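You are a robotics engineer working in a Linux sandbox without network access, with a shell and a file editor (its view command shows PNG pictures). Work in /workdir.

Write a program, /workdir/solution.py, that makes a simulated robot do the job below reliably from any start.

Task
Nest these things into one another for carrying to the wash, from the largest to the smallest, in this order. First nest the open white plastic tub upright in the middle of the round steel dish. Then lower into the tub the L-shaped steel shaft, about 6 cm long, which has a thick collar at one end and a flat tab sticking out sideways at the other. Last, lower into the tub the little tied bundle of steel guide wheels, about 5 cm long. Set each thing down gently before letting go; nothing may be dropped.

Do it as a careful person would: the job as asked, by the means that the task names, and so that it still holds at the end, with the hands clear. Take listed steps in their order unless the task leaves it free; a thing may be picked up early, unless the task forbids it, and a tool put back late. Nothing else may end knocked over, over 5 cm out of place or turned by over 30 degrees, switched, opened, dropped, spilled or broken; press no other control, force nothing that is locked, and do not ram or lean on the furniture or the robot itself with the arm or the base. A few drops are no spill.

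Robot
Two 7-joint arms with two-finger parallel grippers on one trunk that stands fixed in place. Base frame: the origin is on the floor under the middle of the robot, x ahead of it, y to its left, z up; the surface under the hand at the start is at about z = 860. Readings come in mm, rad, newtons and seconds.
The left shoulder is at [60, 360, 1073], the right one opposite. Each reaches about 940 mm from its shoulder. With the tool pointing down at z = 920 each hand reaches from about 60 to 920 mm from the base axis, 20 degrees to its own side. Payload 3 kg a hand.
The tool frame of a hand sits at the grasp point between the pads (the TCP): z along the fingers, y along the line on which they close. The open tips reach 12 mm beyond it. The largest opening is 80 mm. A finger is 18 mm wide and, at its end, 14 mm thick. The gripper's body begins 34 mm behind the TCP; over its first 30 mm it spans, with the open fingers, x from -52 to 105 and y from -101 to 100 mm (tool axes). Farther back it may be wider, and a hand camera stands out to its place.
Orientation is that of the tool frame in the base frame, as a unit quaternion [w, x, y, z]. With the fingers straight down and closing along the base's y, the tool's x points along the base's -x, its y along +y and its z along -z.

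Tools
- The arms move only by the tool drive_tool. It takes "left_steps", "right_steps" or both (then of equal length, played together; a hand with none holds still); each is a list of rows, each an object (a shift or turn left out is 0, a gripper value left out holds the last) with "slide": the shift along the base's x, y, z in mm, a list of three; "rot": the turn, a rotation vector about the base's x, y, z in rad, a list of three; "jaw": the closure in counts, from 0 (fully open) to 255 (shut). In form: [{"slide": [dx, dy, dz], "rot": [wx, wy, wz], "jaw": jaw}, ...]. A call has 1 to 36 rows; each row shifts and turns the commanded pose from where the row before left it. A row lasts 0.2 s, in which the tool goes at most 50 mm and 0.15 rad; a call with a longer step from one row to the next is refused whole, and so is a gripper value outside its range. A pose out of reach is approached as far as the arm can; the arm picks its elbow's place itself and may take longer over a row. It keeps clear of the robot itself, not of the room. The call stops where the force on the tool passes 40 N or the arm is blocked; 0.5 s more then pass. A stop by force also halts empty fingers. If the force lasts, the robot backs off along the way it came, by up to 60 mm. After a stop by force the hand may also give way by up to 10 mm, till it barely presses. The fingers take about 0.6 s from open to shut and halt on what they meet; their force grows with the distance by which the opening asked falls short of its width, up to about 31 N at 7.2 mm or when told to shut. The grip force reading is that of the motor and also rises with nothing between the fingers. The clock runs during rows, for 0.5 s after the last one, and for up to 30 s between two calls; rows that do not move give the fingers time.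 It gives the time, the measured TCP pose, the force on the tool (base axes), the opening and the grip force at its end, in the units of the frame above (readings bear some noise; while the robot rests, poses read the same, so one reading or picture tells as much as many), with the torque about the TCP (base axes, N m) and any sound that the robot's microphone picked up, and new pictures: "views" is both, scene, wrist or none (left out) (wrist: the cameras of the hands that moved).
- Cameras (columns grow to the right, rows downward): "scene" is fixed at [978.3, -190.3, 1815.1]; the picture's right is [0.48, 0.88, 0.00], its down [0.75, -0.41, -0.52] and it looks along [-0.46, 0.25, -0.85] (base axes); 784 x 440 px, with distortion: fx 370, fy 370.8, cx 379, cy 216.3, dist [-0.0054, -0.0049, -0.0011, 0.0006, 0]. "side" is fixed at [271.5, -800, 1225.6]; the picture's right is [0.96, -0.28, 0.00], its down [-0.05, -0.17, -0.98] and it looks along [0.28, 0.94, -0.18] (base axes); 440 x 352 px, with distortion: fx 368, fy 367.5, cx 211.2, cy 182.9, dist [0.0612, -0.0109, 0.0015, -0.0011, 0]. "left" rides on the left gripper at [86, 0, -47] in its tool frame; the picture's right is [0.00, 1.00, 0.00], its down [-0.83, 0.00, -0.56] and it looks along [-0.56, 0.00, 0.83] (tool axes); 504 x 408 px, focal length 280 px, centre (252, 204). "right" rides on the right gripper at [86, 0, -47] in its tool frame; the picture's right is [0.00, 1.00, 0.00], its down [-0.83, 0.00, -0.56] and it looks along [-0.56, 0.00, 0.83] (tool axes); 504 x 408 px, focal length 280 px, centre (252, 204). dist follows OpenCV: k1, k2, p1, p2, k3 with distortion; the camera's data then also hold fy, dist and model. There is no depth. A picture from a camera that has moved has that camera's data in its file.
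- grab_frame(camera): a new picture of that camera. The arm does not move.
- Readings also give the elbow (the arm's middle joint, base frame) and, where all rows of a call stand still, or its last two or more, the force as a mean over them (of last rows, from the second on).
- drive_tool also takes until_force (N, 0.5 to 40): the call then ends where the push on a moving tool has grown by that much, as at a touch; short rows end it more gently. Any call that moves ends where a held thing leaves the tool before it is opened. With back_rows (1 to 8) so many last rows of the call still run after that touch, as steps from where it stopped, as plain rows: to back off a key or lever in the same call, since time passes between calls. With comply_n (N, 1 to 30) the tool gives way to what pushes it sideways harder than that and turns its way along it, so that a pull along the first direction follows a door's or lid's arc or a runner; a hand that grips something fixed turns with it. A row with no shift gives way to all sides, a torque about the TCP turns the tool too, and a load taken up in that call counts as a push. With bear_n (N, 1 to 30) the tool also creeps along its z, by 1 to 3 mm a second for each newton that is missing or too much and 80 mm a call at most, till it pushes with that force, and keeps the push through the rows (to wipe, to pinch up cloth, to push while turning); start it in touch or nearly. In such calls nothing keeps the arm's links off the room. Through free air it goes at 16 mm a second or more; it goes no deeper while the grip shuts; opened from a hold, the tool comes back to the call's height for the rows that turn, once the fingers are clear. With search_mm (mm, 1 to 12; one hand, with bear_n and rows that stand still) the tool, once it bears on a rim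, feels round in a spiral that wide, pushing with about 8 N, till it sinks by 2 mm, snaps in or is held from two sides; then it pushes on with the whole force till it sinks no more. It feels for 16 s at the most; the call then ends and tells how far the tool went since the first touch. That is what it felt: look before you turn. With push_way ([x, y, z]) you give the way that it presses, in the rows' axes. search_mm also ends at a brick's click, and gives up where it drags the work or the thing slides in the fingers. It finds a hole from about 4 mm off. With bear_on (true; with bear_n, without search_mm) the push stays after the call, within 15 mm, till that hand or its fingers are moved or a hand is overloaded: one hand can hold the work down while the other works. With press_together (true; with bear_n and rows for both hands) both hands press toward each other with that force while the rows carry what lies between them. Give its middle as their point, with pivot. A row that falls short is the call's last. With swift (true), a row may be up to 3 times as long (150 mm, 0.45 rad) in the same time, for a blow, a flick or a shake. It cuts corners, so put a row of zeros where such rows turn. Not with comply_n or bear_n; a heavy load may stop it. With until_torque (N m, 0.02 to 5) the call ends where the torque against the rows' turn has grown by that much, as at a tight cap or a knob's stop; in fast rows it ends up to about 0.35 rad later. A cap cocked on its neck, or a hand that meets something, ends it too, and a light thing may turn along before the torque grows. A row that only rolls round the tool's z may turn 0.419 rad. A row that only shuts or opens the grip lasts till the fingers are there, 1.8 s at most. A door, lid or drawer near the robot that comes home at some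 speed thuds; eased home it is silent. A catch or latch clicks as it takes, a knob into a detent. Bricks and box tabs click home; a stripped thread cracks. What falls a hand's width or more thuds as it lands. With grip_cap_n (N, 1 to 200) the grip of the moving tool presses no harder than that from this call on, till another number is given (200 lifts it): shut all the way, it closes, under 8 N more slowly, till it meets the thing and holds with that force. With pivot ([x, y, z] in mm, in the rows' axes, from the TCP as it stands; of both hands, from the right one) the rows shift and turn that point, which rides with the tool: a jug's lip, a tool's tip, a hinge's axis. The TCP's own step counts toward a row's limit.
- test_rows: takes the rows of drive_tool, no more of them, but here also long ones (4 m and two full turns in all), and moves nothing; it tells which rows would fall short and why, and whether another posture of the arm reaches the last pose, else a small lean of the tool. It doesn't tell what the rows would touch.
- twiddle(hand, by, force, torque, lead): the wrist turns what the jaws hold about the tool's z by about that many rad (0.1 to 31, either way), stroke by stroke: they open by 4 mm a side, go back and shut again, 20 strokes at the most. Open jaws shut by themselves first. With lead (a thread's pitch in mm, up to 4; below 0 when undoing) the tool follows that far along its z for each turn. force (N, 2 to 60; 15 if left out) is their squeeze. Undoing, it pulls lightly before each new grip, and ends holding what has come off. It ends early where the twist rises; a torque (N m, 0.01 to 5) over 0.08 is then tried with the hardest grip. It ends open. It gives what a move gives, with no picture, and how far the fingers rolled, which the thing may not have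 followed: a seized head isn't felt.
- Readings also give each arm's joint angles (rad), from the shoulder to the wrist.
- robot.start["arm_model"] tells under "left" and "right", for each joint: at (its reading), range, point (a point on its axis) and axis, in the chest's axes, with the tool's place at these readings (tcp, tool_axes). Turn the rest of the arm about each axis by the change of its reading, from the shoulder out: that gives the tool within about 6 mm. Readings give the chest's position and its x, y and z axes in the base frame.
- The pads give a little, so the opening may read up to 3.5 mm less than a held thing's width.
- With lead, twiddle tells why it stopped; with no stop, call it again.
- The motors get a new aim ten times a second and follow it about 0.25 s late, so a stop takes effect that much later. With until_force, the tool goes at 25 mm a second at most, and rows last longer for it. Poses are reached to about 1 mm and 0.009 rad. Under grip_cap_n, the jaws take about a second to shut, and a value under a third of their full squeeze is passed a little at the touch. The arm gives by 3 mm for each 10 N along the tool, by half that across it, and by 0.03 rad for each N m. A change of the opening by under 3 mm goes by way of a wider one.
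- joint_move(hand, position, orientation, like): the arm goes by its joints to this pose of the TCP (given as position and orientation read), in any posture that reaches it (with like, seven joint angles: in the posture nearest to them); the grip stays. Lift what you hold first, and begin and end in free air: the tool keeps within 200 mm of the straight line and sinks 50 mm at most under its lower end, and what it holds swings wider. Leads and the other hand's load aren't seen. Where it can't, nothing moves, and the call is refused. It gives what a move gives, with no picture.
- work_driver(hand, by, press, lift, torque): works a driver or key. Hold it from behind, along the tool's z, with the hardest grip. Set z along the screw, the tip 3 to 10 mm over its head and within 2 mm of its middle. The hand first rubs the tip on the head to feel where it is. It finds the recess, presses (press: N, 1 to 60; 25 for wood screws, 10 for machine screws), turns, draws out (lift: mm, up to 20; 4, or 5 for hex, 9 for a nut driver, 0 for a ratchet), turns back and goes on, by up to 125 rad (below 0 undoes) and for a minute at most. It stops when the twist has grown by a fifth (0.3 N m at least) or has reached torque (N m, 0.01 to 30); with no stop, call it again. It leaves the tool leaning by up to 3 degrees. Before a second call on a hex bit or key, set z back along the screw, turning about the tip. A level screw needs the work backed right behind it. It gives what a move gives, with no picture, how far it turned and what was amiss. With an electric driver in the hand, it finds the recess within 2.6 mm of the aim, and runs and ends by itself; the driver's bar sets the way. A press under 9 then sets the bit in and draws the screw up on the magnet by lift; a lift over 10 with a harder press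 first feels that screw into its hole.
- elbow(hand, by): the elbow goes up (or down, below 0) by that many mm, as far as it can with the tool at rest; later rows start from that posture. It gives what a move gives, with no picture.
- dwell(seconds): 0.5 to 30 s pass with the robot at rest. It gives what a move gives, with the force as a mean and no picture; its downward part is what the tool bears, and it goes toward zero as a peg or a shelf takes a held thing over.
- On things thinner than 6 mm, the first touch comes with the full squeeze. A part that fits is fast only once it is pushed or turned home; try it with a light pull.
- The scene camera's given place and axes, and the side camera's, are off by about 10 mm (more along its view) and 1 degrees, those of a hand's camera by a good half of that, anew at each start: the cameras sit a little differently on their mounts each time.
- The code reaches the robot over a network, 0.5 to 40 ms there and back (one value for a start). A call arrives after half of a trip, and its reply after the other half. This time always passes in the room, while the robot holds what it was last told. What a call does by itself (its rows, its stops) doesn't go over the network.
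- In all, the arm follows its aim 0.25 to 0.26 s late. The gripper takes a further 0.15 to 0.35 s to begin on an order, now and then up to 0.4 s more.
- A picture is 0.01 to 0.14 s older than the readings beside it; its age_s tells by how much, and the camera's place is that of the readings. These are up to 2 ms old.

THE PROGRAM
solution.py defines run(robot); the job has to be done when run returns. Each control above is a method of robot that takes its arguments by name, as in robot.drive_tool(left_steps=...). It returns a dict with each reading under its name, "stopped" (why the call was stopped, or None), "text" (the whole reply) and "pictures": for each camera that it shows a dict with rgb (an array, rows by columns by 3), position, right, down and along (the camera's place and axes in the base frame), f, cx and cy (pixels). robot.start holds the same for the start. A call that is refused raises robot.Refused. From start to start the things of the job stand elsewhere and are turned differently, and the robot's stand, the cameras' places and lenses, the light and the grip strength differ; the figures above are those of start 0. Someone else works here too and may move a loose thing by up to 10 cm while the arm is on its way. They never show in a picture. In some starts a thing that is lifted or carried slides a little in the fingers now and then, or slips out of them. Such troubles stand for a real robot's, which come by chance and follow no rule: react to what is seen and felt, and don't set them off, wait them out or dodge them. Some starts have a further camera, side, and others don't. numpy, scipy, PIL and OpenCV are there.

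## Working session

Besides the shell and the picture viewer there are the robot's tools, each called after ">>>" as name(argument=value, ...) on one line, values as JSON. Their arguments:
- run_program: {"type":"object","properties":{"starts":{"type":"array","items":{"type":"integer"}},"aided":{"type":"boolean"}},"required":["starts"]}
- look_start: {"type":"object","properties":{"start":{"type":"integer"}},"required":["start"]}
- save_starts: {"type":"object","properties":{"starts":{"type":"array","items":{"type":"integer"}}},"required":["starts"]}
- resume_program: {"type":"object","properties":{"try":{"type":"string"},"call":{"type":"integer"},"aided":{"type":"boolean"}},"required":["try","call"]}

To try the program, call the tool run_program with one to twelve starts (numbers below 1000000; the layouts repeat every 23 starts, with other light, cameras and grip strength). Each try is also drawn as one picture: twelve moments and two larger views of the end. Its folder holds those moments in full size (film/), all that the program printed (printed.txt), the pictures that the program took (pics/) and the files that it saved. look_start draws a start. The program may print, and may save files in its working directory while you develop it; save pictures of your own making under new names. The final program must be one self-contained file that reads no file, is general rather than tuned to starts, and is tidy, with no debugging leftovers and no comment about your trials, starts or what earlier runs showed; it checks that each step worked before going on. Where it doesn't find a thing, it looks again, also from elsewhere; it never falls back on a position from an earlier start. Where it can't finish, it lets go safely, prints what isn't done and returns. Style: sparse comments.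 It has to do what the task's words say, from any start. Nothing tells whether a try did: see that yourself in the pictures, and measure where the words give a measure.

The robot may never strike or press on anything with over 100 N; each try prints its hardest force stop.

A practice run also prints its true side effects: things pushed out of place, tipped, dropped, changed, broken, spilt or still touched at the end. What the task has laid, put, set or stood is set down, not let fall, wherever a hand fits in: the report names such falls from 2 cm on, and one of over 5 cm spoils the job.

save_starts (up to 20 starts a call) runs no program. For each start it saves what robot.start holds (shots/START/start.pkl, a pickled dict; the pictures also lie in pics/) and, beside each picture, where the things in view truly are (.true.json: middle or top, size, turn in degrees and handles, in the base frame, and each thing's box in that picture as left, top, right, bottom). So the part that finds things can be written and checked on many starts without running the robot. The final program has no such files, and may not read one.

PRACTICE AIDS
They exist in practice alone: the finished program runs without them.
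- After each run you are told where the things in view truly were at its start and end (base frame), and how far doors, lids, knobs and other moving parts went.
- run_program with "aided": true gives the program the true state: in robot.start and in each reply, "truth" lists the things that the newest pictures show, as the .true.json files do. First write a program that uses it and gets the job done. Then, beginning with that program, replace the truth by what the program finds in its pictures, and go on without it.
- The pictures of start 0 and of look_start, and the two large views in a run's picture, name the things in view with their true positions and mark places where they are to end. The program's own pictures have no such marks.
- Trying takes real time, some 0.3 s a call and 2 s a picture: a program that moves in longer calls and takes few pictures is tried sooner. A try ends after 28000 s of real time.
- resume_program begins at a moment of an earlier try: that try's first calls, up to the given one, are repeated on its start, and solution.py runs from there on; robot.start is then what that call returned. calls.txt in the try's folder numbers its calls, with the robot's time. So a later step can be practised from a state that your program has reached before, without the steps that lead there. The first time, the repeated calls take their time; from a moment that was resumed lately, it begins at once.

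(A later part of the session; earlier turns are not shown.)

>>> run_program(starts=[412,413,414,415,416,417,418,419,420,421,422,423], aided=false)

```text
start 412: the program ran to its end; ended at 130 s after 83 calls; force stops 0; side effects: none; picture: runs/020_start412/film.png
truly, at the start (base frame, mm): screw tub middle [411.0, -65.0, 894.0], turned -127.0 degrees; steel parts dish middle [445.0, 131.0, 881.0], turned -64.0 degrees; flag shaft middle [904.0, -124.0, 869.0], turned -9.0 degrees; tied guide wheels middle [835.0, -120.0, 875.0], turned 97.0 degrees; lifting lever middle [629.0, 471.0, 1044.0], turned to 0.0 degrees (shut 0.0, open 30.0); bagged timing belt middle [677.0, -308.0, 865.0], turned 6.0 degrees; bagged timing belt middle [670.0, -180.0, 865.0], turned 16.0 degrees; bagged timing belt middle [709.0, -227.0, 863.0], turned -22.0 degrees; bagged timing belt top middle [731.0, -310.0, 863.0], turned to 0.0 degrees (shut 0.0, open 70.0); bagged timing belt top middle [753.0, -249.0, 862.0], turned to 0.0 degrees (shut 0.0, open 70.0); gauge spindle middle [639.0, 535.0, 998.0], slid to -0.0 (shut 0.0, open 30.0); bagged timing belt top middle [717.0, -166.0, 863.0], turned to 0.0 degrees (shut 0.0, open 70.0); bagged guide strips middle [756.0, 119.0, 864.0], turned 14.0 degrees; bagged adjusting bolt middle [723.0, 62.0, 865.0], turned -7.0 degrees; bagged timing belt middle [666.0, -108.0, 867.0], turned -11.0 degrees; bagged timing belt top middle [786.0, -299.0, 862.0], turned to -0.0 degrees (shut 0.0, open 70.0)
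truly, at the end (base frame, mm): screw tub middle [445.0, 129.0, 908.0], turned -118.0 degrees; steel parts dish middle [445.0, 131.0, 881.0], turned -64.0 degrees; flag shaft middle [453.0, 142.0, 885.0], turned 23.0 degrees; tied guide wheels middle [444.0, 156.0, 895.0], turned 7.0 degrees; lifting lever middle [629.0, 471.0, 1044.0], turned to 0.0 degrees (shut 0.0, open 30.0); bagged adjusting bolt middle [723.0, 62.0, 865.0], turned -7.0 degrees; long adjusting screw middle [708.0, -6.0, 866.0], turned -33.0 degrees; gauge spindle middle [639.0, 535.0, 998.0], slid to -0.0 (shut 0.0, open 30.0); short adjusting bolt middle [708.0, -14.0, 864.0], turned -25.0 degrees; short adjusting bolt middle [690.0, -40.0, 863.0], turned -112.0 degrees; hex spring post middle [696.0, -46.0, 863.0], turned -109.0 degrees; socket screw middle [705.0, -28.0, 862.0], turned 113.0 degrees; socket screw middle [702.0, -40.0, 865.0], turned 71.0 degrees; round spring post middle [728.0, 16.0, 862.0], turned -174.0 degrees; long adjusting screw middle [728.0, 10.0, 863.0], turned -173.0 degrees; bagged guide strips middle [756.0, 119.0, 864.0], turned 14.0 degrees
truly, parts that move: lifting lever turns from 0 (shut) to 30 (open) degrees: 0 at the start, 0 to 0 on the way, 0 at the end; bagged timing belt top turns from 0 (shut) to 70 (open) degrees: 0 at the start, 0 to 0 on the way, 0 at the end; bagged timing belt top turns from 0 (shut) to 70 (open) degrees: 0 at the start, 0 to 0 on the way, 0 at the end; gauge spindle slides from 0 (shut) to 30 (open) mm: -0 at the start, -0 to -0 on the way, -0 at the end; bagged timing belt top turns from 0 (shut) to 70 (open) degrees: 0 at the start, 0 to 0 on the way, 0 at the end; bagged timing belt top turns from 0 (shut) to 70 (open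) degrees: -0 at the start, -0 to -0 on the way, -0 at the end; bagged timing belt top turns from 0 (shut) to 70 (open) degrees: 0 at the start, 0 to 0 on the way, 0 at the end; bagged timing belt top turns from 0 (shut) to 70 (open) degrees: -0 at the start, -0 to -0 on the way, -0 at the end

start 413: the program ran to its end; ended at 129 s after 79 calls; force stops 0; side effects: none; picture: runs/020_start413/film.png
truly, at the start (base frame, mm): screw tub middle [507.0, 131.0, 894.0], turned -18.0 degrees; steel parts dish middle [325.0, 222.0, 881.0], turned 178.0 degrees; flag shaft middle [904.0, -174.0, 869.0], turned -9.0 degrees; tied guide wheels middle [835.0, -170.0, 875.0], turned 97.0 degrees; lifting lever middle [629.0, 421.0, 1044.0], turned to 0.0 degrees (shut 0.0, open 30.0); bagged timing belt middle [670.0, -230.0, 865.0], turned 16.0 degrees; bagged timing belt middle [666.0, -158.0, 867.0], turned -11.0 degrees; bagged timing belt middle [709.0, -277.0, 863.0], turned -22.0 degrees; bagged timing belt top middle [717.0, -216.0, 863.0], turned to 0.0 degrees (shut 0.0, open 70.0); bagged timing belt middle [677.0, -359.0, 865.0], turned 6.0 degrees; bagged timing belt top middle [718.0, -165.0, 866.0], turned to 0.0 degrees (shut 0.0, open 70.0); bagged timing belt top middle [753.0, -299.0, 862.0], turned to 0.0 degrees (shut 0.0, open 70.0); bagged timing belt top middle [731.0, -360.0, 863.0], turned to 0.0 degrees (shut 0.0, open 70.0); bagged timing belt top middle [763.0, -204.0, 861.0], turned to -0.0 degrees (shut 0.0, open 70.0); bagged timing belt top middle [769.0, -180.0, 865.0], turned to 0.0 degrees (shut 0.0, open 70.0); socket screw middle [707.0, -103.0, 862.0], turned 83.0 degrees
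truly, at the end (base frame, mm): screw tub middle [326.0, 223.0, 908.0], turned 2.0 degrees; steel parts dish middle [325.0, 222.0, 881.0], turned 178.0 degrees; flag shaft middle [331.0, 237.0, 885.0], turned 36.0 degrees; tied guide wheels middle [319.0, 244.0, 895.0], turned 20.0 degrees; lifting lever middle [629.0, 421.0, 1044.0], turned to 0.0 degrees (shut 0.0, open 30.0); gauge spindle middle [639.0, 485.0, 998.0], slid to -0.0 (shut 0.0, open 30.0); gauge zero key middle [630.0, 485.0, 985.0], slid to -0.0 (shut 0.0, open 2.0)
truly, parts that move: lifting lever turns from 0 (shut) to 30 (open) degrees: 0 at the start, 0 to 0 on the way, 0 at the end; bagged timing belt top turns from 0 (shut) to 70 (open) degrees: 0 at the start, 0 to 0 on the way, 0 at the end; bagged timing belt top turns from 0 (shut) to 70 (open) degrees: 0 at the start, 0 to 0 on the way, 0 at the end; bagged timing belt top turns from 0 (shut) to 70 (open) degrees: 0 at the start, 0 to 0 on the way, 0 at the end; bagged timing belt top turns from 0 (shut) to 70 (open) degrees: 0 at the start, 0 to 0 on the way, 0 at the end; bagged timing belt top turns from 0 (shut) to 70 (open) degrees: -0 at the start, -0 to -0 on the way, -0 at the end; bagged timing belt top turns from 0 (shut) to 70 (open) degrees: 0 at the start, 0 to 0 on the way, 0 at the end; gauge spindle slides from 0 (shut) to 30 (open) mm: -0 at the start, -0 to -0 on the way, -0 at the end

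start 414: the program ran to its end; ended at 130 s after 78 calls; force stops 0; side effects: none; picture: runs/020_start414/film.png
truly, at the start (base frame, mm): screw tub middle [425.0, -8.0, 894.0], turned 23.0 degrees; steel parts dish middle [347.0, 283.0, 881.0], turned -86.0 degrees; flag shaft middle [904.0, -74.0, 869.0], turned -9.0 degrees; tied guide wheels middle [835.0, -70.0, 875.0], turned 97.0 degrees; lifting lever middle [629.0, 521.0, 1044.0], turned to 0.0 degrees (shut 0.0, open 30.0); bagged timing belt middle [677.0, -258.0, 865.0], turned 6.0 degrees; bagged timing belt top middle [731.0, -260.0, 863.0], turned to 0.0 degrees (shut 0.0, open 70.0); bagged timing belt middle [709.0, -177.0, 863.0], turned -22.0 degrees; bagged adjusting bolt middle [723.0, 112.0, 865.0], turned -7.0 degrees; bagged guide strips middle [756.0, 169.0, 864.0], turned 14.0 degrees; bagged timing belt middle [670.0, -130.0, 865.0], turned 16.0 degrees; bagged timing belt top middle [753.0, -199.0, 862.0], turned to 0.0 degrees (shut 0.0, open 70.0); socket screw middle [770.0, 132.0, 862.0], turned 157.0 degrees; bagged guide strips top middle [795.0, 181.0, 862.0], turned to 0.0 degrees (shut 0.0, open 70.0); bagged adjusting bolt top middle [761.0, 109.0, 863.0], turned to 0.3 degrees (shut 0.0, open 70.0); bagged timing belt top middle [717.0, -116.0, 863.0], turned to 0.0 degrees (shut 0.0, open 70.0)
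truly, at the end (base frame, mm): screw tub middle [347.0, 282.0, 908.0], turned 44.0 degrees; steel parts dish middle [347.0, 283.0, 881.0], turned -86.0 degrees; flag shaft middle [348.0, 292.0, 885.0], turned 38.0 degrees; tied guide wheels middle [341.0, 309.0, 895.0], turned 18.0 degrees; lifting lever middle [629.0, 521.0, 1044.0], turned to 0.0 degrees (shut 0.0, open 30.0); gauge spindle middle [639.0, 585.0, 998.0], slid to -0.0 (shut 0.0, open 30.0); gauge zero key middle [629.0, 585.0, 985.0], slid to -0.0 (shut 0.0, open 2.0)
truly, parts that move: lifting lever turns from 0 (shut) to 30 (open) degrees: 0 at the start, 0 to 0 on the way, 0 at the end; bagged timing belt top turns from 0 (shut) to 70 (open) degrees: 0 at the start, 0 to 0 on the way, 0 at the end; bagged timing belt top turns from 0 (shut) to 70 (open) degrees: 0 at the start, 0 to 0 on the way, 0 at the end; bagged guide strips top turns from 0 (shut) to 70 (open) degrees: 0 at the start, 0 to 0 on the way, 0 at the end; bagged adjusting bolt top turns from 0 (shut) to 70 (open) degrees: 0.3 at the start, 0.3 to 0.3 on the way, 0.3 at the end; bagged timing belt top turns from 0 (shut) to 70 (open) degrees: 0 at the start, 0 to 0 on the way, 0 at the end; bagged timing belt top turns from 0 (shut) to 70 (open) degrees: -0 at the start, -0 to -0 on the way, -0 at the end; bagged timing belt top turns from 0 (shut) to 70 (open) degrees: -0 at the start, -0 to -0 on the way, -0 at the end

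start 415: the program ran to its end; ended at 134 s after 80 calls; force stops 0; side effects: none; picture: runs/020_start415/film.png
truly, at the start (base frame, mm): screw tub middle [395.0, -57.0, 894.0], turned 85.0 degrees; steel parts dish middle [521.0, 312.0, 881.0], turned 101.0 degrees; flag shaft middle [904.0, -74.0, 869.0], turned -9.0 degrees; tied guide wheels middle [835.0, -70.0, 875.0], turned 97.0 degrees; bagged timing belt middle [677.0, -258.0, 865.0], turned 6.0 degrees; bagged timing belt top middle [731.0, -260.0, 863.0], turned to 0.0 degrees (shut 0.0, open 70.0); bagged timing belt middle [709.0, -177.0, 863.0], turned -22.0 degrees; bagged timing belt middle [670.0, -130.0, 865.0], turned 16.0 degrees; bagged timing belt top middle [753.0, -199.0, 862.0], turned to 0.0 degrees (shut 0.0, open 70.0); bagged timing belt top middle [717.0, -116.0, 863.0], turned to 0.0 degrees (shut 0.0, open 70.0); bagged timing belt top middle [786.0, -249.0, 862.0], turned to -0.0 degrees (shut 0.0, open 70.0); bagged timing belt middle [666.0, -58.0, 867.0], turned -11.0 degrees; bagged timing belt top middle [802.0, -211.0, 861.0], turned to -0.0 degrees (shut 0.0, open 70.0); bagged timing belt top middle [718.0, -64.0, 866.0], turned to 0.0 degrees (shut 0.0, open 70.0); bagged timing belt top middle [764.0, -104.0, 861.0], turned to -0.0 degrees (shut 0.0, open 70.0); bagged timing belt top middle [769.0, -80.0, 865.0], turned to 0.0 degrees (shut 0.0, open 70.0)
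truly, at the end (base frame, mm): screw tub middle [520.0, 310.0, 908.0], turned 91.0 degrees; steel parts dish middle [521.0, 312.0, 881.0], turned 101.0 degrees; flag shaft middle [511.0, 299.0, 887.0], turned -156.0 degrees; tied guide wheels middle [537.0, 326.0, 893.0], turned 114.0 degrees; lifting lever middle [629.0, 521.0, 1044.0], turned to 0.0 degrees (shut 0.0, open 30.0); bagged adjusting bolt middle [723.0, 112.0, 865.0], turned -7.0 degrees; bagged guide strips middle [756.0, 169.0, 864.0], turned 14.0 degrees; gauge spindle middle [639.0, 585.0, 998.0], slid to -0.0 (shut 0.0, open 30.0); long adjusting screw middle [708.0, 44.0, 866.0], turned -33.0 degrees; round spring post middle [728.0, 66.0, 862.0], turned -174.0 degrees; bagged guide strips top middle [795.0, 181.0, 862.0], turned to 0.0 degrees (shut 0.0, open 70.0); short adjusting bolt middle [708.0, 36.0, 864.0], turned -25.0 degrees; round spring post middle [742.0, 79.0, 862.0], turned 171.0 degrees; long adjusting screw middle [728.0, 60.0, 863.0], turned -173.0 degrees; hex spring post middle [750.0, 72.0, 863.0], turned -9.0 degrees; short adjusting bolt middle [690.0, 10.0, 863.0], turned -112.0 degrees
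truly, parts that move: bagged timing belt top turns from 0 (shut) to 70 (open) degrees: 0 at the start, 0 to 0 on the way, 0 at the end; bagged timing belt top turns from 0 (shut) to 70 (open) degrees: 0 at the start, 0 to 0 on the way, 0 at the end; bagged timing belt top turns from 0 (shut) to 70 (open) degrees: 0 at the start, 0 to 0 on the way, 0 at the end; bagged timing belt top turns from 0 (shut) to 70 (open) degrees: -0 at the start, -0 to -0 on the way, -0 at the end; bagged timing belt top turns from 0 (shut) to 70 (open) degrees: -0 at the start, -0 to -0 on the way, -0 at the end; bagged timing belt top turns from 0 (shut) to 70 (open) degrees: 0 at the start, 0 to 0 on the way, 0 at the end; bagged timing belt top turns from 0 (shut) to 70 (open) degrees: -0 at the start, -0 to -0 on the way, -0 at the end; bagged timing belt top turns from 0 (shut) to 70 (open) degrees: 0 at the start, 0 to 0 on the way, 0 at the end

start 416: the program ran to its end; ended at 146 s after 87 calls; force stops 0; side effects: none; picture: runs/020_start416/film.png
truly, at the start (base frame, mm): screw tub middle [379.0, -155.0, 894.0], turned 173.0 degrees; steel parts dish middle [479.0, 142.0, 881.0], turned -50.0 degrees; flag shaft middle [904.0, -174.0, 869.0], turned -9.0 degrees; tied guide wheels middle [835.0, -170.0, 875.0], turned 97.0 degrees; lifting lever middle [629.0, 421.0, 1044.0], turned to 0.0 degrees (shut 0.0, open 30.0); bagged timing belt middle [670.0, -230.0, 865.0], turned 16.0 degrees; bagged guide strips middle [756.0, 69.0, 864.0], turned 14.0 degrees; bagged adjusting bolt middle [723.0, 12.0, 865.0], turned -7.0 degrees; bagged timing belt middle [677.0, -359.0, 865.0], turned 6.0 degrees; bagged timing belt middle [666.0, -158.0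, 867.0], turned -11.0 degrees; socket screw middle [770.0, 31.0, 862.0], turned 157.0 degrees; bagged adjusting bolt top middle [761.0, 9.0, 863.0], turned to 0.3 degrees (shut 0.0, open 70.0); bagged pink foam middle [828.0, 153.0, 871.0], turned -92.0 degrees; bagged timing belt middle [709.0, -277.0, 863.0], turned -22.0 degrees; round spring post middle [742.0, -21.0, 862.0], turned 171.0 degrees; bagged pink foam top middle [827.0, 109.0, 864.0], turned to 0.0 degrees (shut 0.0, open 70.0)
truly, at the end (base frame, mm): screw tub middle [480.0, 141.0, 908.0], turned -16.0 degrees; steel parts dish middle [479.0, 142.0, 881.0], turned -50.0 degrees; flag shaft middle [486.0, 153.0, 885.0], turned 25.0 degrees; tied guide wheels middle [480.0, 165.0, 896.0], turned 6.0 degrees; lifting lever middle [629.0, 421.0, 1044.0], turned to 0.0 degrees (shut 0.0, open 30.0); bagged adjusting bolt middle [723.0, 12.0, 865.0], turned -7.0 degrees; long adjusting screw middle [708.0, -56.0, 866.0], turned -33.0 degrees; bagged guide strips middle [756.0, 69.0, 864.0], turned 14.0 degrees; short adjusting bolt middle [708.0, -64.0, 864.0], turned -25.0 degrees; gauge spindle middle [639.0, 485.0, 998.0], slid to -0.0 (shut 0.0, open 30.0); short adjusting bolt middle [690.0, -90.0, 863.0], turned -112.0 degrees; round spring post middle [728.0, -34.0, 862.0], turned -174.0 degrees; round spring post middle [742.0, -21.0, 862.0], turned 171.0 degrees; long adjusting screw middle [728.0, -40.0, 863.0], turned -173.0 degrees; socket screw middle [705.0, -78.0, 862.0], turned 113.0 degrees; hex spring post middle [696.0, -97.0, 863.0], turned -109.0 degrees
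truly, parts that move: lifting lever turns from 0 (shut) to 30 (open) degrees: 0 at the start, 0 to 0 on the way, 0 at the end; bagged adjusting bolt top turns from 0 (shut) to 70 (open) degrees: 0.3 at the start, 0.3 to 0.3 on the way, 0.3 at the end; bagged pink foam top turns from 0 (shut) to 70 (open) degrees: 0 at the start, 0 to 0 on the way, 0 at the end; bagged timing belt top turns from 0 (shut) to 70 (open) degrees: 0 at the start, 0 to 0 on the way, 0 at the end; bagged timing belt top turns from 0 (shut) to 70 (open) degrees: 0 at the start, 0 to 0 on the way, 0 at the end; bagged timing belt top turns from 0 (shut) to 70 (open) degrees: 0 at the start, 0 to 0 on the way, 0 at the end; gauge spindle slides from 0 (shut) to 30 (open) mm: -0 at the start, -0 to -0 on the way, -0 at the end; bagged timing belt top turns from 0 (shut) to 70 (open) degrees: 0 at the start, 0 to 0 on the way, 0 at the end

start 417: the program ran to its end; ended at 132 s after 82 calls; force stops 0; side effects: none; picture: runs/020_start417/film.png
truly, at the start (base frame, mm): screw tub middle [458.0, -45.0, 894.0], turned 91.0 degrees; steel parts dish middle [412.0, 289.0, 881.0], turned -85.0 degrees; flag shaft middle [904.0, -124.0, 869.0], turned -9.0 degrees; tied guide wheels middle [835.0, -120.0, 875.0], turned 97.0 degrees; lifting lever middle [629.0, 471.0, 1044.0], turned to 0.0 degrees (shut 0.0, open 30.0); gauge spindle middle [639.0, 535.0, 998.0], slid to -0.0 (shut 0.0, open 30.0); bagged guide strips middle [756.0, 119.0, 864.0], turned 14.0 degrees; bagged timing belt middle [670.0, -180.0, 865.0], turned 16.0 degrees; bagged pink foam middle [828.0, 203.0, 871.0], turned -92.0 degrees; bagged guide strips top middle [795.0, 131.0, 862.0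], turned to 0.0 degrees (shut 0.0, open 70.0); bagged timing belt middle [666.0, -108.0, 867.0], turned -11.0 degrees; bagged adjusting bolt middle [723.0, 62.0, 865.0], turned -7.0 degrees; bagged pink foam top middle [827.0, 159.0, 864.0], turned to 0.0 degrees (shut 0.0, open 70.0); socket screw middle [770.0, 81.0, 862.0], turned 157.0 degrees; bagged timing belt middle [677.0, -309.0, 865.0], turned 6.0 degrees; bagged timing belt middle [709.0, -227.0, 863.0], turned -22.0 degrees
truly, at the end (base frame, mm): screw tub middle [411.0, 288.0, 908.0], turned 115.0 degrees; steel parts dish middle [412.0, 289.0, 881.0], turned -85.0 degrees; flag shaft middle [413.0, 301.0, 885.0], turned 33.0 degrees; tied guide wheels middle [404.0, 315.0, 895.0], turned 19.0 degrees; lifting lever middle [629.0, 471.0, 1044.0], turned to 0.0 degrees (shut 0.0, open 30.0); gauge spindle middle [639.0, 535.0, 998.0], slid to -0.0 (shut 0.0, open 30.0); height gauge middle [665.0, 535.0, 967.0], turned -90.0 degrees; bagged adjusting bolt middle [723.0, 62.0, 865.0], turned -7.0 degrees
truly, parts that move: lifting lever turns from 0 (shut) to 30 (open) degrees: 0 at the start, 0 to 0 on the way, 0 at the end; gauge spindle slides from 0 (shut) to 30 (open) mm: -0 at the start, -0 to -0 on the way, -0 at the end; bagged guide strips top turns from 0 (shut) to 70 (open) degrees: 0 at the start, 0 to 0 on the way, 0 at the end; bagged pink foam top turns from 0 (shut) to 70 (open) degrees: 0 at the start, 0 to 0 on the way, 0 at the end; bagged timing belt top turns from 0 (shut) to 70 (open) degrees: 0 at the start, 0 to 0 on the way, 0 at the end; bagged timing belt top turns from 0 (shut) to 70 (open) degrees: 0 at the start, 0 to 0 on the way, 0 at the end; gauge zero key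 slides from 0 (shut) to 2 (open) mm: -0 at the start, -0 to -0 on the way, -0 at the end; bagged timing belt top turns from 0 (shut) to 70 (open) degrees: 0 at the start, 0 to 0 on the way, 0 at the end

start 418: the program ran to its end; ended at 128 s after 79 calls; force stops 0; side effects: none; picture: runs/020_start418/film.png
truly, at the start (base frame, mm): screw tub middle [357.0, -113.0, 894.0], turned 112.0 degrees; steel parts dish middle [399.0, 113.0, 881.0], turned 169.0 degrees; flag shaft middle [854.0, -124.0, 869.0], turned -9.0 degrees; tied guide wheels middle [785.0, -120.0, 875.0], turned 97.0 degrees; bagged adjusting bolt middle [673.0, 62.0, 865.0], turned -7.0 degrees; bagged guide strips middle [706.0, 119.0, 864.0], turned 14.0 degrees; bagged adjusting bolt top middle [711.0, 59.0, 863.0], turned to 0.3 degrees (shut 0.0, open 70.0); socket screw middle [720.0, 82.0, 862.0], turned 157.0 degrees; round spring post middle [692.0, 29.0, 862.0], turned 171.0 degrees; round spring post middle [678.0, 16.0, 862.0], turned -174.0 degrees; long adjusting screw middle [658.0, -6.0, 866.0], turned -33.0 degrees; socket screw middle [734.0, 59.0, 864.0], turned -16.0 degrees; long adjusting screw middle [678.0, 10.0, 863.0], turned -173.0 degrees; hex spring post middle [700.0, 22.0, 863.0], turned -9.0 degrees; bagged guide strips top middle [745.0, 131.0, 862.0], turned to 0.0 degrees (shut 0.0, open 70.0); socket screw middle [739.0, 70.0, 862.0], turned -95.0 degrees
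truly, at the end (base frame, mm): screw tub middle [400.0, 113.0, 908.0], turned -163.0 degrees; steel parts dish middle [399.0, 113.0, 881.0], turned 169.0 degrees; flag shaft middle [404.0, 125.0, 885.0], turned 28.0 degrees; tied guide wheels middle [399.0, 137.0, 896.0], turned 9.0 degrees; lifting lever middle [579.0, 471.0, 1044.0], turned to 0.0 degrees (shut 0.0, open 30.0); gauge spindle middle [589.0, 535.0, 998.0], slid to -0.0 (shut 0.0, open 30.0); bagged adjusting bolt middle [673.0, 62.0, 865.0], turned -7.0 degrees; long adjusting screw middle [658.0, -6.0, 866.0], turned -33.0 degrees; short adjusting bolt middle [658.0, -14.0, 864.0], turned -25.0 degrees; short adjusting bolt middle [640.0, -40.0, 863.0], turned -112.0 degrees; hex spring post middle [646.0, -46.0, 863.0], turned -109.0 degrees; socket screw middle [655.0, -28.0, 862.0], turned 113.0 degrees; round spring post middle [678.0, 16.0, 862.0], turned -174.0 degrees; socket screw middle [652.0, -40.0, 865.0], turned 71.0 degrees; bagged guide strips middle [706.0, 119.0, 864.0], turned 14.0 degrees; long adjusting screw middle [678.0, 10.0, 863.0], turned -173.0 degrees
truly, parts that move: bagged adjusting bolt top turns from 0 (shut) to 70 (open) degrees: 0.3 at the start, 0.3 to 0.3 on the way, 0.3 at the end; bagged guide strips top turns from 0 (shut) to 70 (open) degrees: 0 at the start, 0 to 0 on the way, 0 at the end; bagged timing belt top turns from 0 (shut) to 70 (open) degrees: 0 at the start, 0 to 0 on the way, 0 at the end; lifting lever turns from 0 (shut) to 30 (open) degrees: 0 at the start, 0 to 0 on the way, 0 at the end; bagged timing belt top turns from 0 (shut) to 70 (open) degrees: 0 at the start, 0 to 0 on the way, 0 at the end; bagged timing belt top turns from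 0 (shut) to 70 (open) degrees: 0 at the start, 0 to 0 on the way, 0 at the end; bagged timing belt top turns from 0 (shut) to 70 (open) degrees: -0 at the start, -0 to -0 on the way, -0 at the end; bagged timing belt top turns from 0 (shut) to 70 (open) degrees: 0 at the start, 0 to 0 on the way, 0 at the end

start 419: the program ran to its end; ended at 130 s after 79 calls; force stops 0; side effects: none; picture: runs/020_start419/film.png
truly, at the start (base frame, mm): screw tub middle [458.0, 21.0, 894.0], turned -30.0 degrees; steel parts dish middle [347.0, 201.0, 881.0], turned 105.0 degrees; flag shaft middle [904.0, -124.0, 869.0], turned -9.0 degrees; tied guide wheels middle [835.0, -120.0, 875.0], turned 97.0 degrees; lifting lever middle [629.0, 471.0, 1044.0], turned to 0.0 degrees (shut 0.0, open 30.0); gauge spindle middle [639.0, 535.0, 998.0], slid to -0.0 (shut 0.0, open 30.0); bagged timing belt middle [670.0, -180.0, 865.0], turned 16.0 degrees; bagged timing belt middle [677.0, -309.0, 865.0], turned 6.0 degrees; bagged timing belt middle [709.0, -227.0, 863.0], turned -22.0 degrees; bagged timing belt top middle [717.0, -166.0, 863.0], turned to 0.0 degrees (shut 0.0, open 70.0); bagged timing belt middle [666.0, -108.0, 867.0], turned -11.0 degrees; bagged timing belt top middle [731.0, -310.0, 863.0], turned to 0.0 degrees (shut 0.0, open 70.0); bagged timing belt top middle [718.0, -115.0, 866.0], turned to 0.0 degrees (shut 0.0, open 70.0); bagged timing belt top middle [753.0, -249.0, 862.0], turned to 0.0 degrees (shut 0.0, open 70.0); height gauge middle [665.0, 535.0, 967.0], turned -90.0 degrees; bagged timing belt top middle [764.0, -154.0, 861.0], turned to -0.0 degrees (shut 0.0, open 70.0)
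truly, at the end (base frame, mm): screw tub middle [347.0, 202.0, 908.0], turned -11.0 degrees; steel parts dish middle [347.0, 201.0, 881.0], turned 105.0 degrees; flag shaft middle [351.0, 216.0, 885.0], turned 34.0 degrees; tied guide wheels middle [341.0, 228.0, 895.0], turned 20.0 degrees; lifting lever middle [629.0, 471.0, 1044.0], turned to 0.0 degrees (shut 0.0, open 30.0); gauge spindle middle [639.0, 535.0, 998.0], slid to -0.0 (shut 0.0, open 30.0)
truly, parts that move: lifting lever turns from 0 (shut) to 30 (open) degrees: 0 at the start, 0 to 0 on the way, 0 at the end; gauge spindle slides from 0 (shut) to 30 (open) mm: -0 at the start, -0 to -0 on the way, -0 at the end; bagged timing belt top turns from 0 (shut) to 70 (open) degrees: 0 at the start, 0 to 0 on the way, 0 at the end; bagged timing belt top turns from 0 (shut) to 70 (open) degrees: 0 at the start, 0 to 0 on the way, 0 at the end; bagged timing belt top turns from 0 (shut) to 70 (open) degrees: 0 at the start, 0 to 0 on the way, 0 at the end; bagged timing belt top turns from 0 (shut) to 70 (open) degrees: 0 at the start, 0 to 0 on the way, 0 at the end; bagged timing belt top turns from 0 (shut) to 70 (open) degrees: -0 at the start, -0 to -0 on the way, -0 at the end; bagged timing belt top turns from 0 (shut) to 70 (open) degrees: 0 at the start, 0 to 0 on the way, 0 at the end

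start 420: the program ran to its end; ended at 130 s after 82 calls; force stops 0; side effects: none; picture: runs/020_start420/film.png
truly, at the start (base frame, mm): screw tub middle [352.0, -1.0, 894.0], turned 149.0 degrees; steel parts dish middle [296.0, 203.0, 881.0], turned 93.0 degrees; flag shaft middle [854.0, -74.0, 869.0], turned -9.0 degrees; tied guide wheels middle [785.0, -70.0, 875.0], turned 97.0 degrees; bagged timing belt middle [627.0, -259.0, 865.0], turned 6.0 degrees; bagged timing belt top middle [681.0, -260.0, 863.0], turned to 0.0 degrees (shut 0.0, open 70.0); bagged timing belt middle [659.0, -177.0, 863.0], turned -22.0 degrees; bagged timing belt top middle [703.0, -199.0, 862.0], turned to 0.0 degrees (shut 0.0, open 70.0); bagged timing belt top middle [736.0, -249.0, 862.0], turned to -0.0 degrees (shut 0.0, open 70.0); bagged timing belt middle [620.0, -130.0, 865.0], turned 16.0 degrees; lifting lever middle [579.0, 521.0, 1044.0], turned to 0.0 degrees (shut 0.0, open 30.0); bagged timing belt top middle [751.0, -211.0, 861.0], turned to -0.0 degrees (shut 0.0, open 70.0); bagged timing belt top middle [667.0, -116.0, 863.0], turned to 0.0 degrees (shut 0.0, open 70.0); small harness plug middle [806.0, -219.0, 870.0], turned -170.0 degrees; braided harness middle [799.0, -227.0, 866.0]; red harness wire middle [790.0, -194.0, 866.0]
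truly, at the end (base frame, mm): screw tub middle [296.0, 201.0, 908.0], turned 167.0 degrees; steel parts dish middle [296.0, 203.0, 881.0], turned 93.0 degrees; flag shaft middle [298.0, 212.0, 885.0], turned 39.0 degrees; tied guide wheels middle [288.0, 224.0, 895.0], turned 22.0 degrees; lifting lever middle [579.0, 521.0, 1044.0], turned to 0.0 degrees (shut 0.0, open 30.0); gauge spindle middle [589.0, 585.0, 998.0], slid to -0.0 (shut 0.0, open 30.0)
truly, parts that move: bagged timing belt top turns from 0 (shut) to 70 (open) degrees: 0 at the start, 0 to 0 on the way, 0 at the end; bagged timing belt top turns from 0 (shut) to 70 (open) degrees: 0 at the start, 0 to 0 on the way, 0 at the end; bagged timing belt top turns from 0 (shut) to 70 (open) degrees: -0 at the start, -0 to -0 on the way, -0 at the end; lifting lever turns from 0 (shut) to 30 (open) degrees: 0 at the start, 0 to 0 on the way, 0 at the end; bagged timing belt top turns from 0 (shut) to 70 (open) degrees: -0 at the start, -0 to -0 on the way, -0 at the end; bagged timing belt top turns from 0 (shut) to 70 (open) degrees: 0 at the start, 0 to 0 on the way, 0 at the end; gauge spindle slides from 0 (shut) to 30 (open) mm: -0 at the start, -0 to -0 on the way, -0 at the end; bagged timing belt top turns from 0 (shut) to 70 (open) degrees: 0 at the start, 0 to 0 on the way, 0 at the end

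start 421: the program ran to its end; ended at 128 s after 80 calls; force stops 0; side effects: none; picture: runs/020_start421/film.png
truly, at the start (base frame, mm): screw tub middle [401.0, -64.0, 894.0], turned 18.0 degrees; steel parts dish middle [442.0, 221.0, 881.0], turned -15.0 degrees; flag shaft middle [904.0, -124.0, 869.0], turned -9.0 degrees; tied guide wheels middle [835.0, -120.0, 875.0], turned 97.0 degrees; lifting lever middle [629.0, 471.0, 1044.0], turned to 0.0 degrees (shut 0.0, open 30.0); bagged timing belt middle [677.0, -308.0, 865.0], turned 6.0 degrees; bagged timing belt top middle [731.0, -310.0, 863.0], turned to 0.0 degrees (shut 0.0, open 70.0); bagged timing belt middle [709.0, -227.0, 863.0], turned -22.0 degrees; bagged timing belt middle [670.0, -180.0, 865.0], turned 16.0 degrees; bagged timing belt top middle [753.0, -249.0, 862.0], turned to 0.0 degrees (shut 0.0, open 70.0); bagged timing belt top middle [786.0, -299.0, 862.0], turned to -0.0 degrees (shut 0.0, open 70.0); bagged timing belt top middle [717.0, -166.0, 863.0], turned to 0.0 degrees (shut 0.0, open 70.0); gauge spindle middle [639.0, 535.0, 998.0], slid to -0.0 (shut 0.0, open 30.0); bagged adjusting bolt middle [723.0, 62.0, 865.0], turned -7.0 degrees; bagged timing belt middle [666.0, -108.0, 867.0], turned -11.0 degrees; bagged timing belt top middle [802.0, -261.0, 861.0], turned to -0.0 degrees (shut 0.0, open 70.0)
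truly, at the end (base frame, mm): screw tub middle [442.0, 221.0, 908.0], turned 34.0 degrees; steel parts dish middle [442.0, 221.0, 881.0], turned -15.0 degrees; flag shaft middle [448.0, 234.0, 885.0], turned 28.0 degrees; tied guide wheels middle [438.0, 246.0, 895.0], turned 11.0 degrees; lifting lever middle [629.0, 471.0, 1044.0], turned to 0.0 degrees (shut 0.0, open 30.0); gauge spindle middle [639.0, 535.0, 998.0], slid to -0.0 (shut 0.0, open 30.0); bagged adjusting bolt middle [723.0, 62.0, 865.0], turned -7.0 degrees; long adjusting screw middle [708.0, -6.0, 866.0], turned -33.0 degrees; bagged guide strips middle [756.0, 119.0, 864.0], turned 14.0 degrees; short adjusting bolt middle [708.0, -14.0, 864.0], turned -25.0 degrees; short adjusting bolt middle [690.0, -40.0, 863.0], turned -112.0 degrees; round spring post middle [728.0, 16.0, 862.0], turned -174.0 degrees; long adjusting screw middle [728.0, 10.0, 863.0], turned -173.0 degrees; round spring post middle [742.0, 29.0, 862.0], turned 171.0 degrees; hex spring post middle [696.0, -46.0, 863.0], turned -109.0 degrees; socket screw middle [702.0, -40.0, 865.0], turned 71.0 degrees
truly, parts that move: lifting lever turns from 0 (shut) to 30 (open) degrees: 0 at the start, 0 to 0 on the way, 0 at the end; bagged timing belt top turns from 0 (shut) to 70 (open) degrees: 0 at the start, 0 to 0 on the way, 0 at the end; bagged timing belt top turns from 0 (shut) to 70 (open) degrees: 0 at the start, 0 to 0 on the way, 0 at the end; bagged timing belt top turns from 0 (shut) to 70 (open) degrees: -0 at the start, -0 to -0 on the way, -0 at the end; bagged timing belt top turns from 0 (shut) to 70 (open) degrees: 0 at the start, 0 to 0 on the way, 0 at the end; gauge spindle slides from 0 (shut) to 30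 (open) mm: -0 at the start, -0 to -0 on the way, -0 at the end; bagged timing belt top turns from 0 (shut) to 70 (open) degrees: -0 at the start, -0 to -0 on the way, -0 at the end; bagged timing belt top turns from 0 (shut) to 70 (open) degrees: 0 at the start, 0 to 0 on the way, 0 at the end

start 422: the program ran to its end; ended at 141 s after 82 calls; force stops 0; side effects: none; picture: runs/020_start422/film.png
truly, at the start (base frame, mm): screw tub middle [359.0, -156.0, 894.0], turned 89.0 degrees; steel parts dish middle [527.0, 252.0, 881.0], turned 110.0 degrees; flag shaft middle [904.0, -174.0, 869.0], turned -9.0 degrees; tied guide wheels middle [835.0, -170.0, 875.0], turned 97.0 degrees; bagged adjusting bolt middle [723.0, 12.0, 865.0], turned -7.0 degrees; bagged guide strips middle [756.0, 69.0, 864.0], turned 14.0 degrees; socket screw middle [770.0, 32.0, 862.0], turned 157.0 degrees; bagged adjusting bolt top middle [761.0, 9.0, 863.0], turned to 0.3 degrees (shut 0.0, open 70.0); bagged guide strips top middle [795.0, 81.0, 862.0], turned to 0.0 degrees (shut 0.0, open 70.0); lifting lever middle [629.0, 421.0, 1044.0], turned to 0.0 degrees (shut 0.0, open 30.0); round spring post middle [742.0, -21.0, 862.0], turned 171.0 degrees; long adjusting screw middle [708.0, -56.0, 866.0], turned -33.0 degrees; round spring post middle [728.0, -34.0, 862.0], turned -174.0 degrees; socket screw middle [784.0, 9.0, 864.0], turned -16.0 degrees; socket screw middle [789.0, 20.0, 862.0], turned -95.0 degrees; long adjusting screw middle [728.0, -40.0, 863.0], turned -173.0 degrees
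truly, at the end (base frame, mm): screw tub middle [528.0, 252.0, 908.0], turned -162.0 degrees; steel parts dish middle [527.0, 252.0, 881.0], turned 110.0 degrees; flag shaft middle [539.0, 263.0, 885.0], turned 27.0 degrees; tied guide wheels middle [528.0, 276.0, 895.0], turned 8.0 degrees; lifting lever middle [629.0, 421.0, 1044.0], turned to 0.0 degrees (shut 0.0, open 30.0); gauge spindle middle [639.0, 485.0, 998.0], slid to -0.0 (shut 0.0, open 30.0); height gauge middle [665.0, 485.0, 967.0], turned -90.0 degrees; bagged guide strips middle [756.0, 69.0, 864.0], turned 14.0 degrees; bagged adjusting bolt middle [723.0, 12.0, 865.0], turned -7.0 degrees; bagged guide strips top middle [795.0, 81.0, 862.0], turned to 0.0 degrees (shut 0.0, open 70.0); socket screw middle [770.0, 32.0, 862.0], turned 157.0 degrees; bagged pink foam middle [828.0, 153.0, 871.0], turned -92.0 degrees; bagged adjusting bolt top middle [761.0, 9.0, 863.0], turned to 0.3 degrees (shut 0.0, open 70.0); long adjusting screw middle [708.0, -56.0, 866.0], turned -33.0 degrees; round spring post middle [728.0, -34.0, 862.0], turned -174.0 degrees; round spring post middle [742.0, -21.0, 862.0], turned 171.0 degrees
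truly, parts that move: bagged adjusting bolt top turns from 0 (shut) to 70 (open) degrees: 0.3 at the start, 0.3 to 0.3 on the way, 0.3 at the end; bagged guide strips top turns from 0 (shut) to 70 (open) degrees: 0 at the start, 0 to 0 on the way, 0 at the end; lifting lever turns from 0 (shut) to 30 (open) degrees: 0 at the start, 0 to 0 on the way, 0 at the end; gauge spindle slides from 0 (shut) to 30 (open) mm: -0 at the start, -0 to -0 on the way, -0 at the end; gauge zero key slides from 0 (shut) to 2 (open) mm: -0 at the start, -0 to -0 on the way, -0 at the end; bagged timing belt top turns from 0 (shut) to 70 (open) degrees: 0 at the start, 0 to 0 on the way, 0 at the end; bagged timing belt top turns from 0 (shut) to 70 (open) degrees: 0 at the start, 0 to 0 on the way, 0 at the end; bagged timing belt top turns from 0 (shut) to 70 (open) degrees: 0 at the start, 0 to 0 on the way, 0 at the end

start 423: the program ran to its end; ended at 126 s after 79 calls; force stops 0; side effects: none; picture: runs/020_start423/film.png
truly, at the start (base frame, mm): screw tub middle [465.0, -112.0, 894.0], turned -22.0 degrees; steel parts dish middle [359.0, 114.0, 881.0], turned -111.0 degrees; flag shaft middle [854.0, -124.0, 869.0], turned -9.0 degrees; tied guide wheels middle [785.0, -120.0, 875.0], turned 97.0 degrees; bagged guide strips middle [706.0, 119.0, 864.0], turned 14.0 degrees; bagged pink foam middle [778.0, 203.0, 871.0], turned -92.0 degrees; lifting lever middle [579.0, 471.0, 1044.0], turned to 0.0 degrees (shut 0.0, open 30.0); bagged guide strips top middle [745.0, 131.0, 862.0], turned to 0.0 degrees (shut 0.0, open 70.0); bagged pink foam top middle [777.0, 159.0, 864.0], turned to 0.0 degrees (shut 0.0, open 70.0); bagged timing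 belt middle [627.0, -309.0, 865.0], turned 6.0 degrees; socket screw middle [720.0, 81.0, 862.0], turned 157.0 degrees; bagged adjusting bolt middle [673.0, 62.0, 865.0], turned -7.0 degrees; laser sensor plug middle [818.0, 207.0, 864.0], turned -44.0 degrees; bagged timing belt top middle [681.0, -310.0, 863.0], turned to 0.0 degrees (shut 0.0, open 70.0); bagged adjusting bolt top middle [711.0, 59.0, 863.0], turned to 0.3 degrees (shut 0.0, open 70.0); socket screw middle [739.0, 70.0, 862.0], turned -95.0 degrees
truly, at the end (base frame, mm): screw tub middle [360.0, 111.0, 908.0], turned 1.0 degrees; steel parts dish middle [359.0, 114.0, 881.0], turned -111.0 degrees; flag shaft middle [364.0, 125.0, 885.0], turned 30.0 degrees; tied guide wheels middle [357.0, 136.0, 895.0], turned 13.0 degrees; lifting lever middle [579.0, 471.0, 1044.0], turned to 0.0 degrees (shut 0.0, open 30.0); gauge spindle middle [589.0, 535.0, 998.0], slid to -0.0 (shut 0.0, open 30.0); bagged adjusting bolt middle [673.0, 62.0, 865.0], turned -7.0 degrees; long adjusting screw middle [658.0, -6.0, 866.0], turned -33.0 degrees; short adjusting bolt middle [658.0, -14.0, 864.0], turned -25.0 degrees; short adjusting bolt middle [640.0, -40.0, 863.0], turned -112.0 degrees; hex spring post middle [646.0, -47.0, 863.0], turned -109.0 degrees; socket screw middle [655.0, -28.0, 862.0], turned 113.0 degrees; socket screw middle [652.0, -41.0, 865.0], turned 71.0 degrees; round spring post middle [678.0, 16.0, 862.0], turned -174.0 degrees; socket screw middle [652.0, -49.0, 862.0], turned 82.0 degrees; long adjusting screw middle [678.0, 10.0, 863.0], turned -173.0 degrees
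truly, parts that move: lifting lever turns from 0 (shut) to 30 (open) degrees: 0 at the start, 0 to 0 on the way, 0 at the end; bagged guide strips top turns from 0 (shut) to 70 (open) degrees: 0 at the start, 0 to 0 on the way, 0 at the end; bagged pink foam top turns from 0 (shut) to 70 (open) degrees: 0 at the start, 0 to 0 on the way, 0 at the end; bagged timing belt top turns from 0 (shut) to 70 (open) degrees: 0 at the start, 0 to 0 on the way, 0 at the end; bagged adjusting bolt top turns from 0 (shut) to 70 (open) degrees: 0.3 at the start, 0.3 to 0.3 on the way, 0.3 at the end; bagged timing belt top turns from 0 (shut) to 70 (open) degrees: 0 at the start, 0 to 0 on the way, 0 at the end; bagged timing belt top turns from 0 (shut) to 70 (open) degrees: 0 at the start, 0 to 0 on the way, 0 at the end; bagged timing belt top turns from 0 (shut) to 70 (open) degrees: -0 at the start, -0 to -0 on the way, -0 at the end
```

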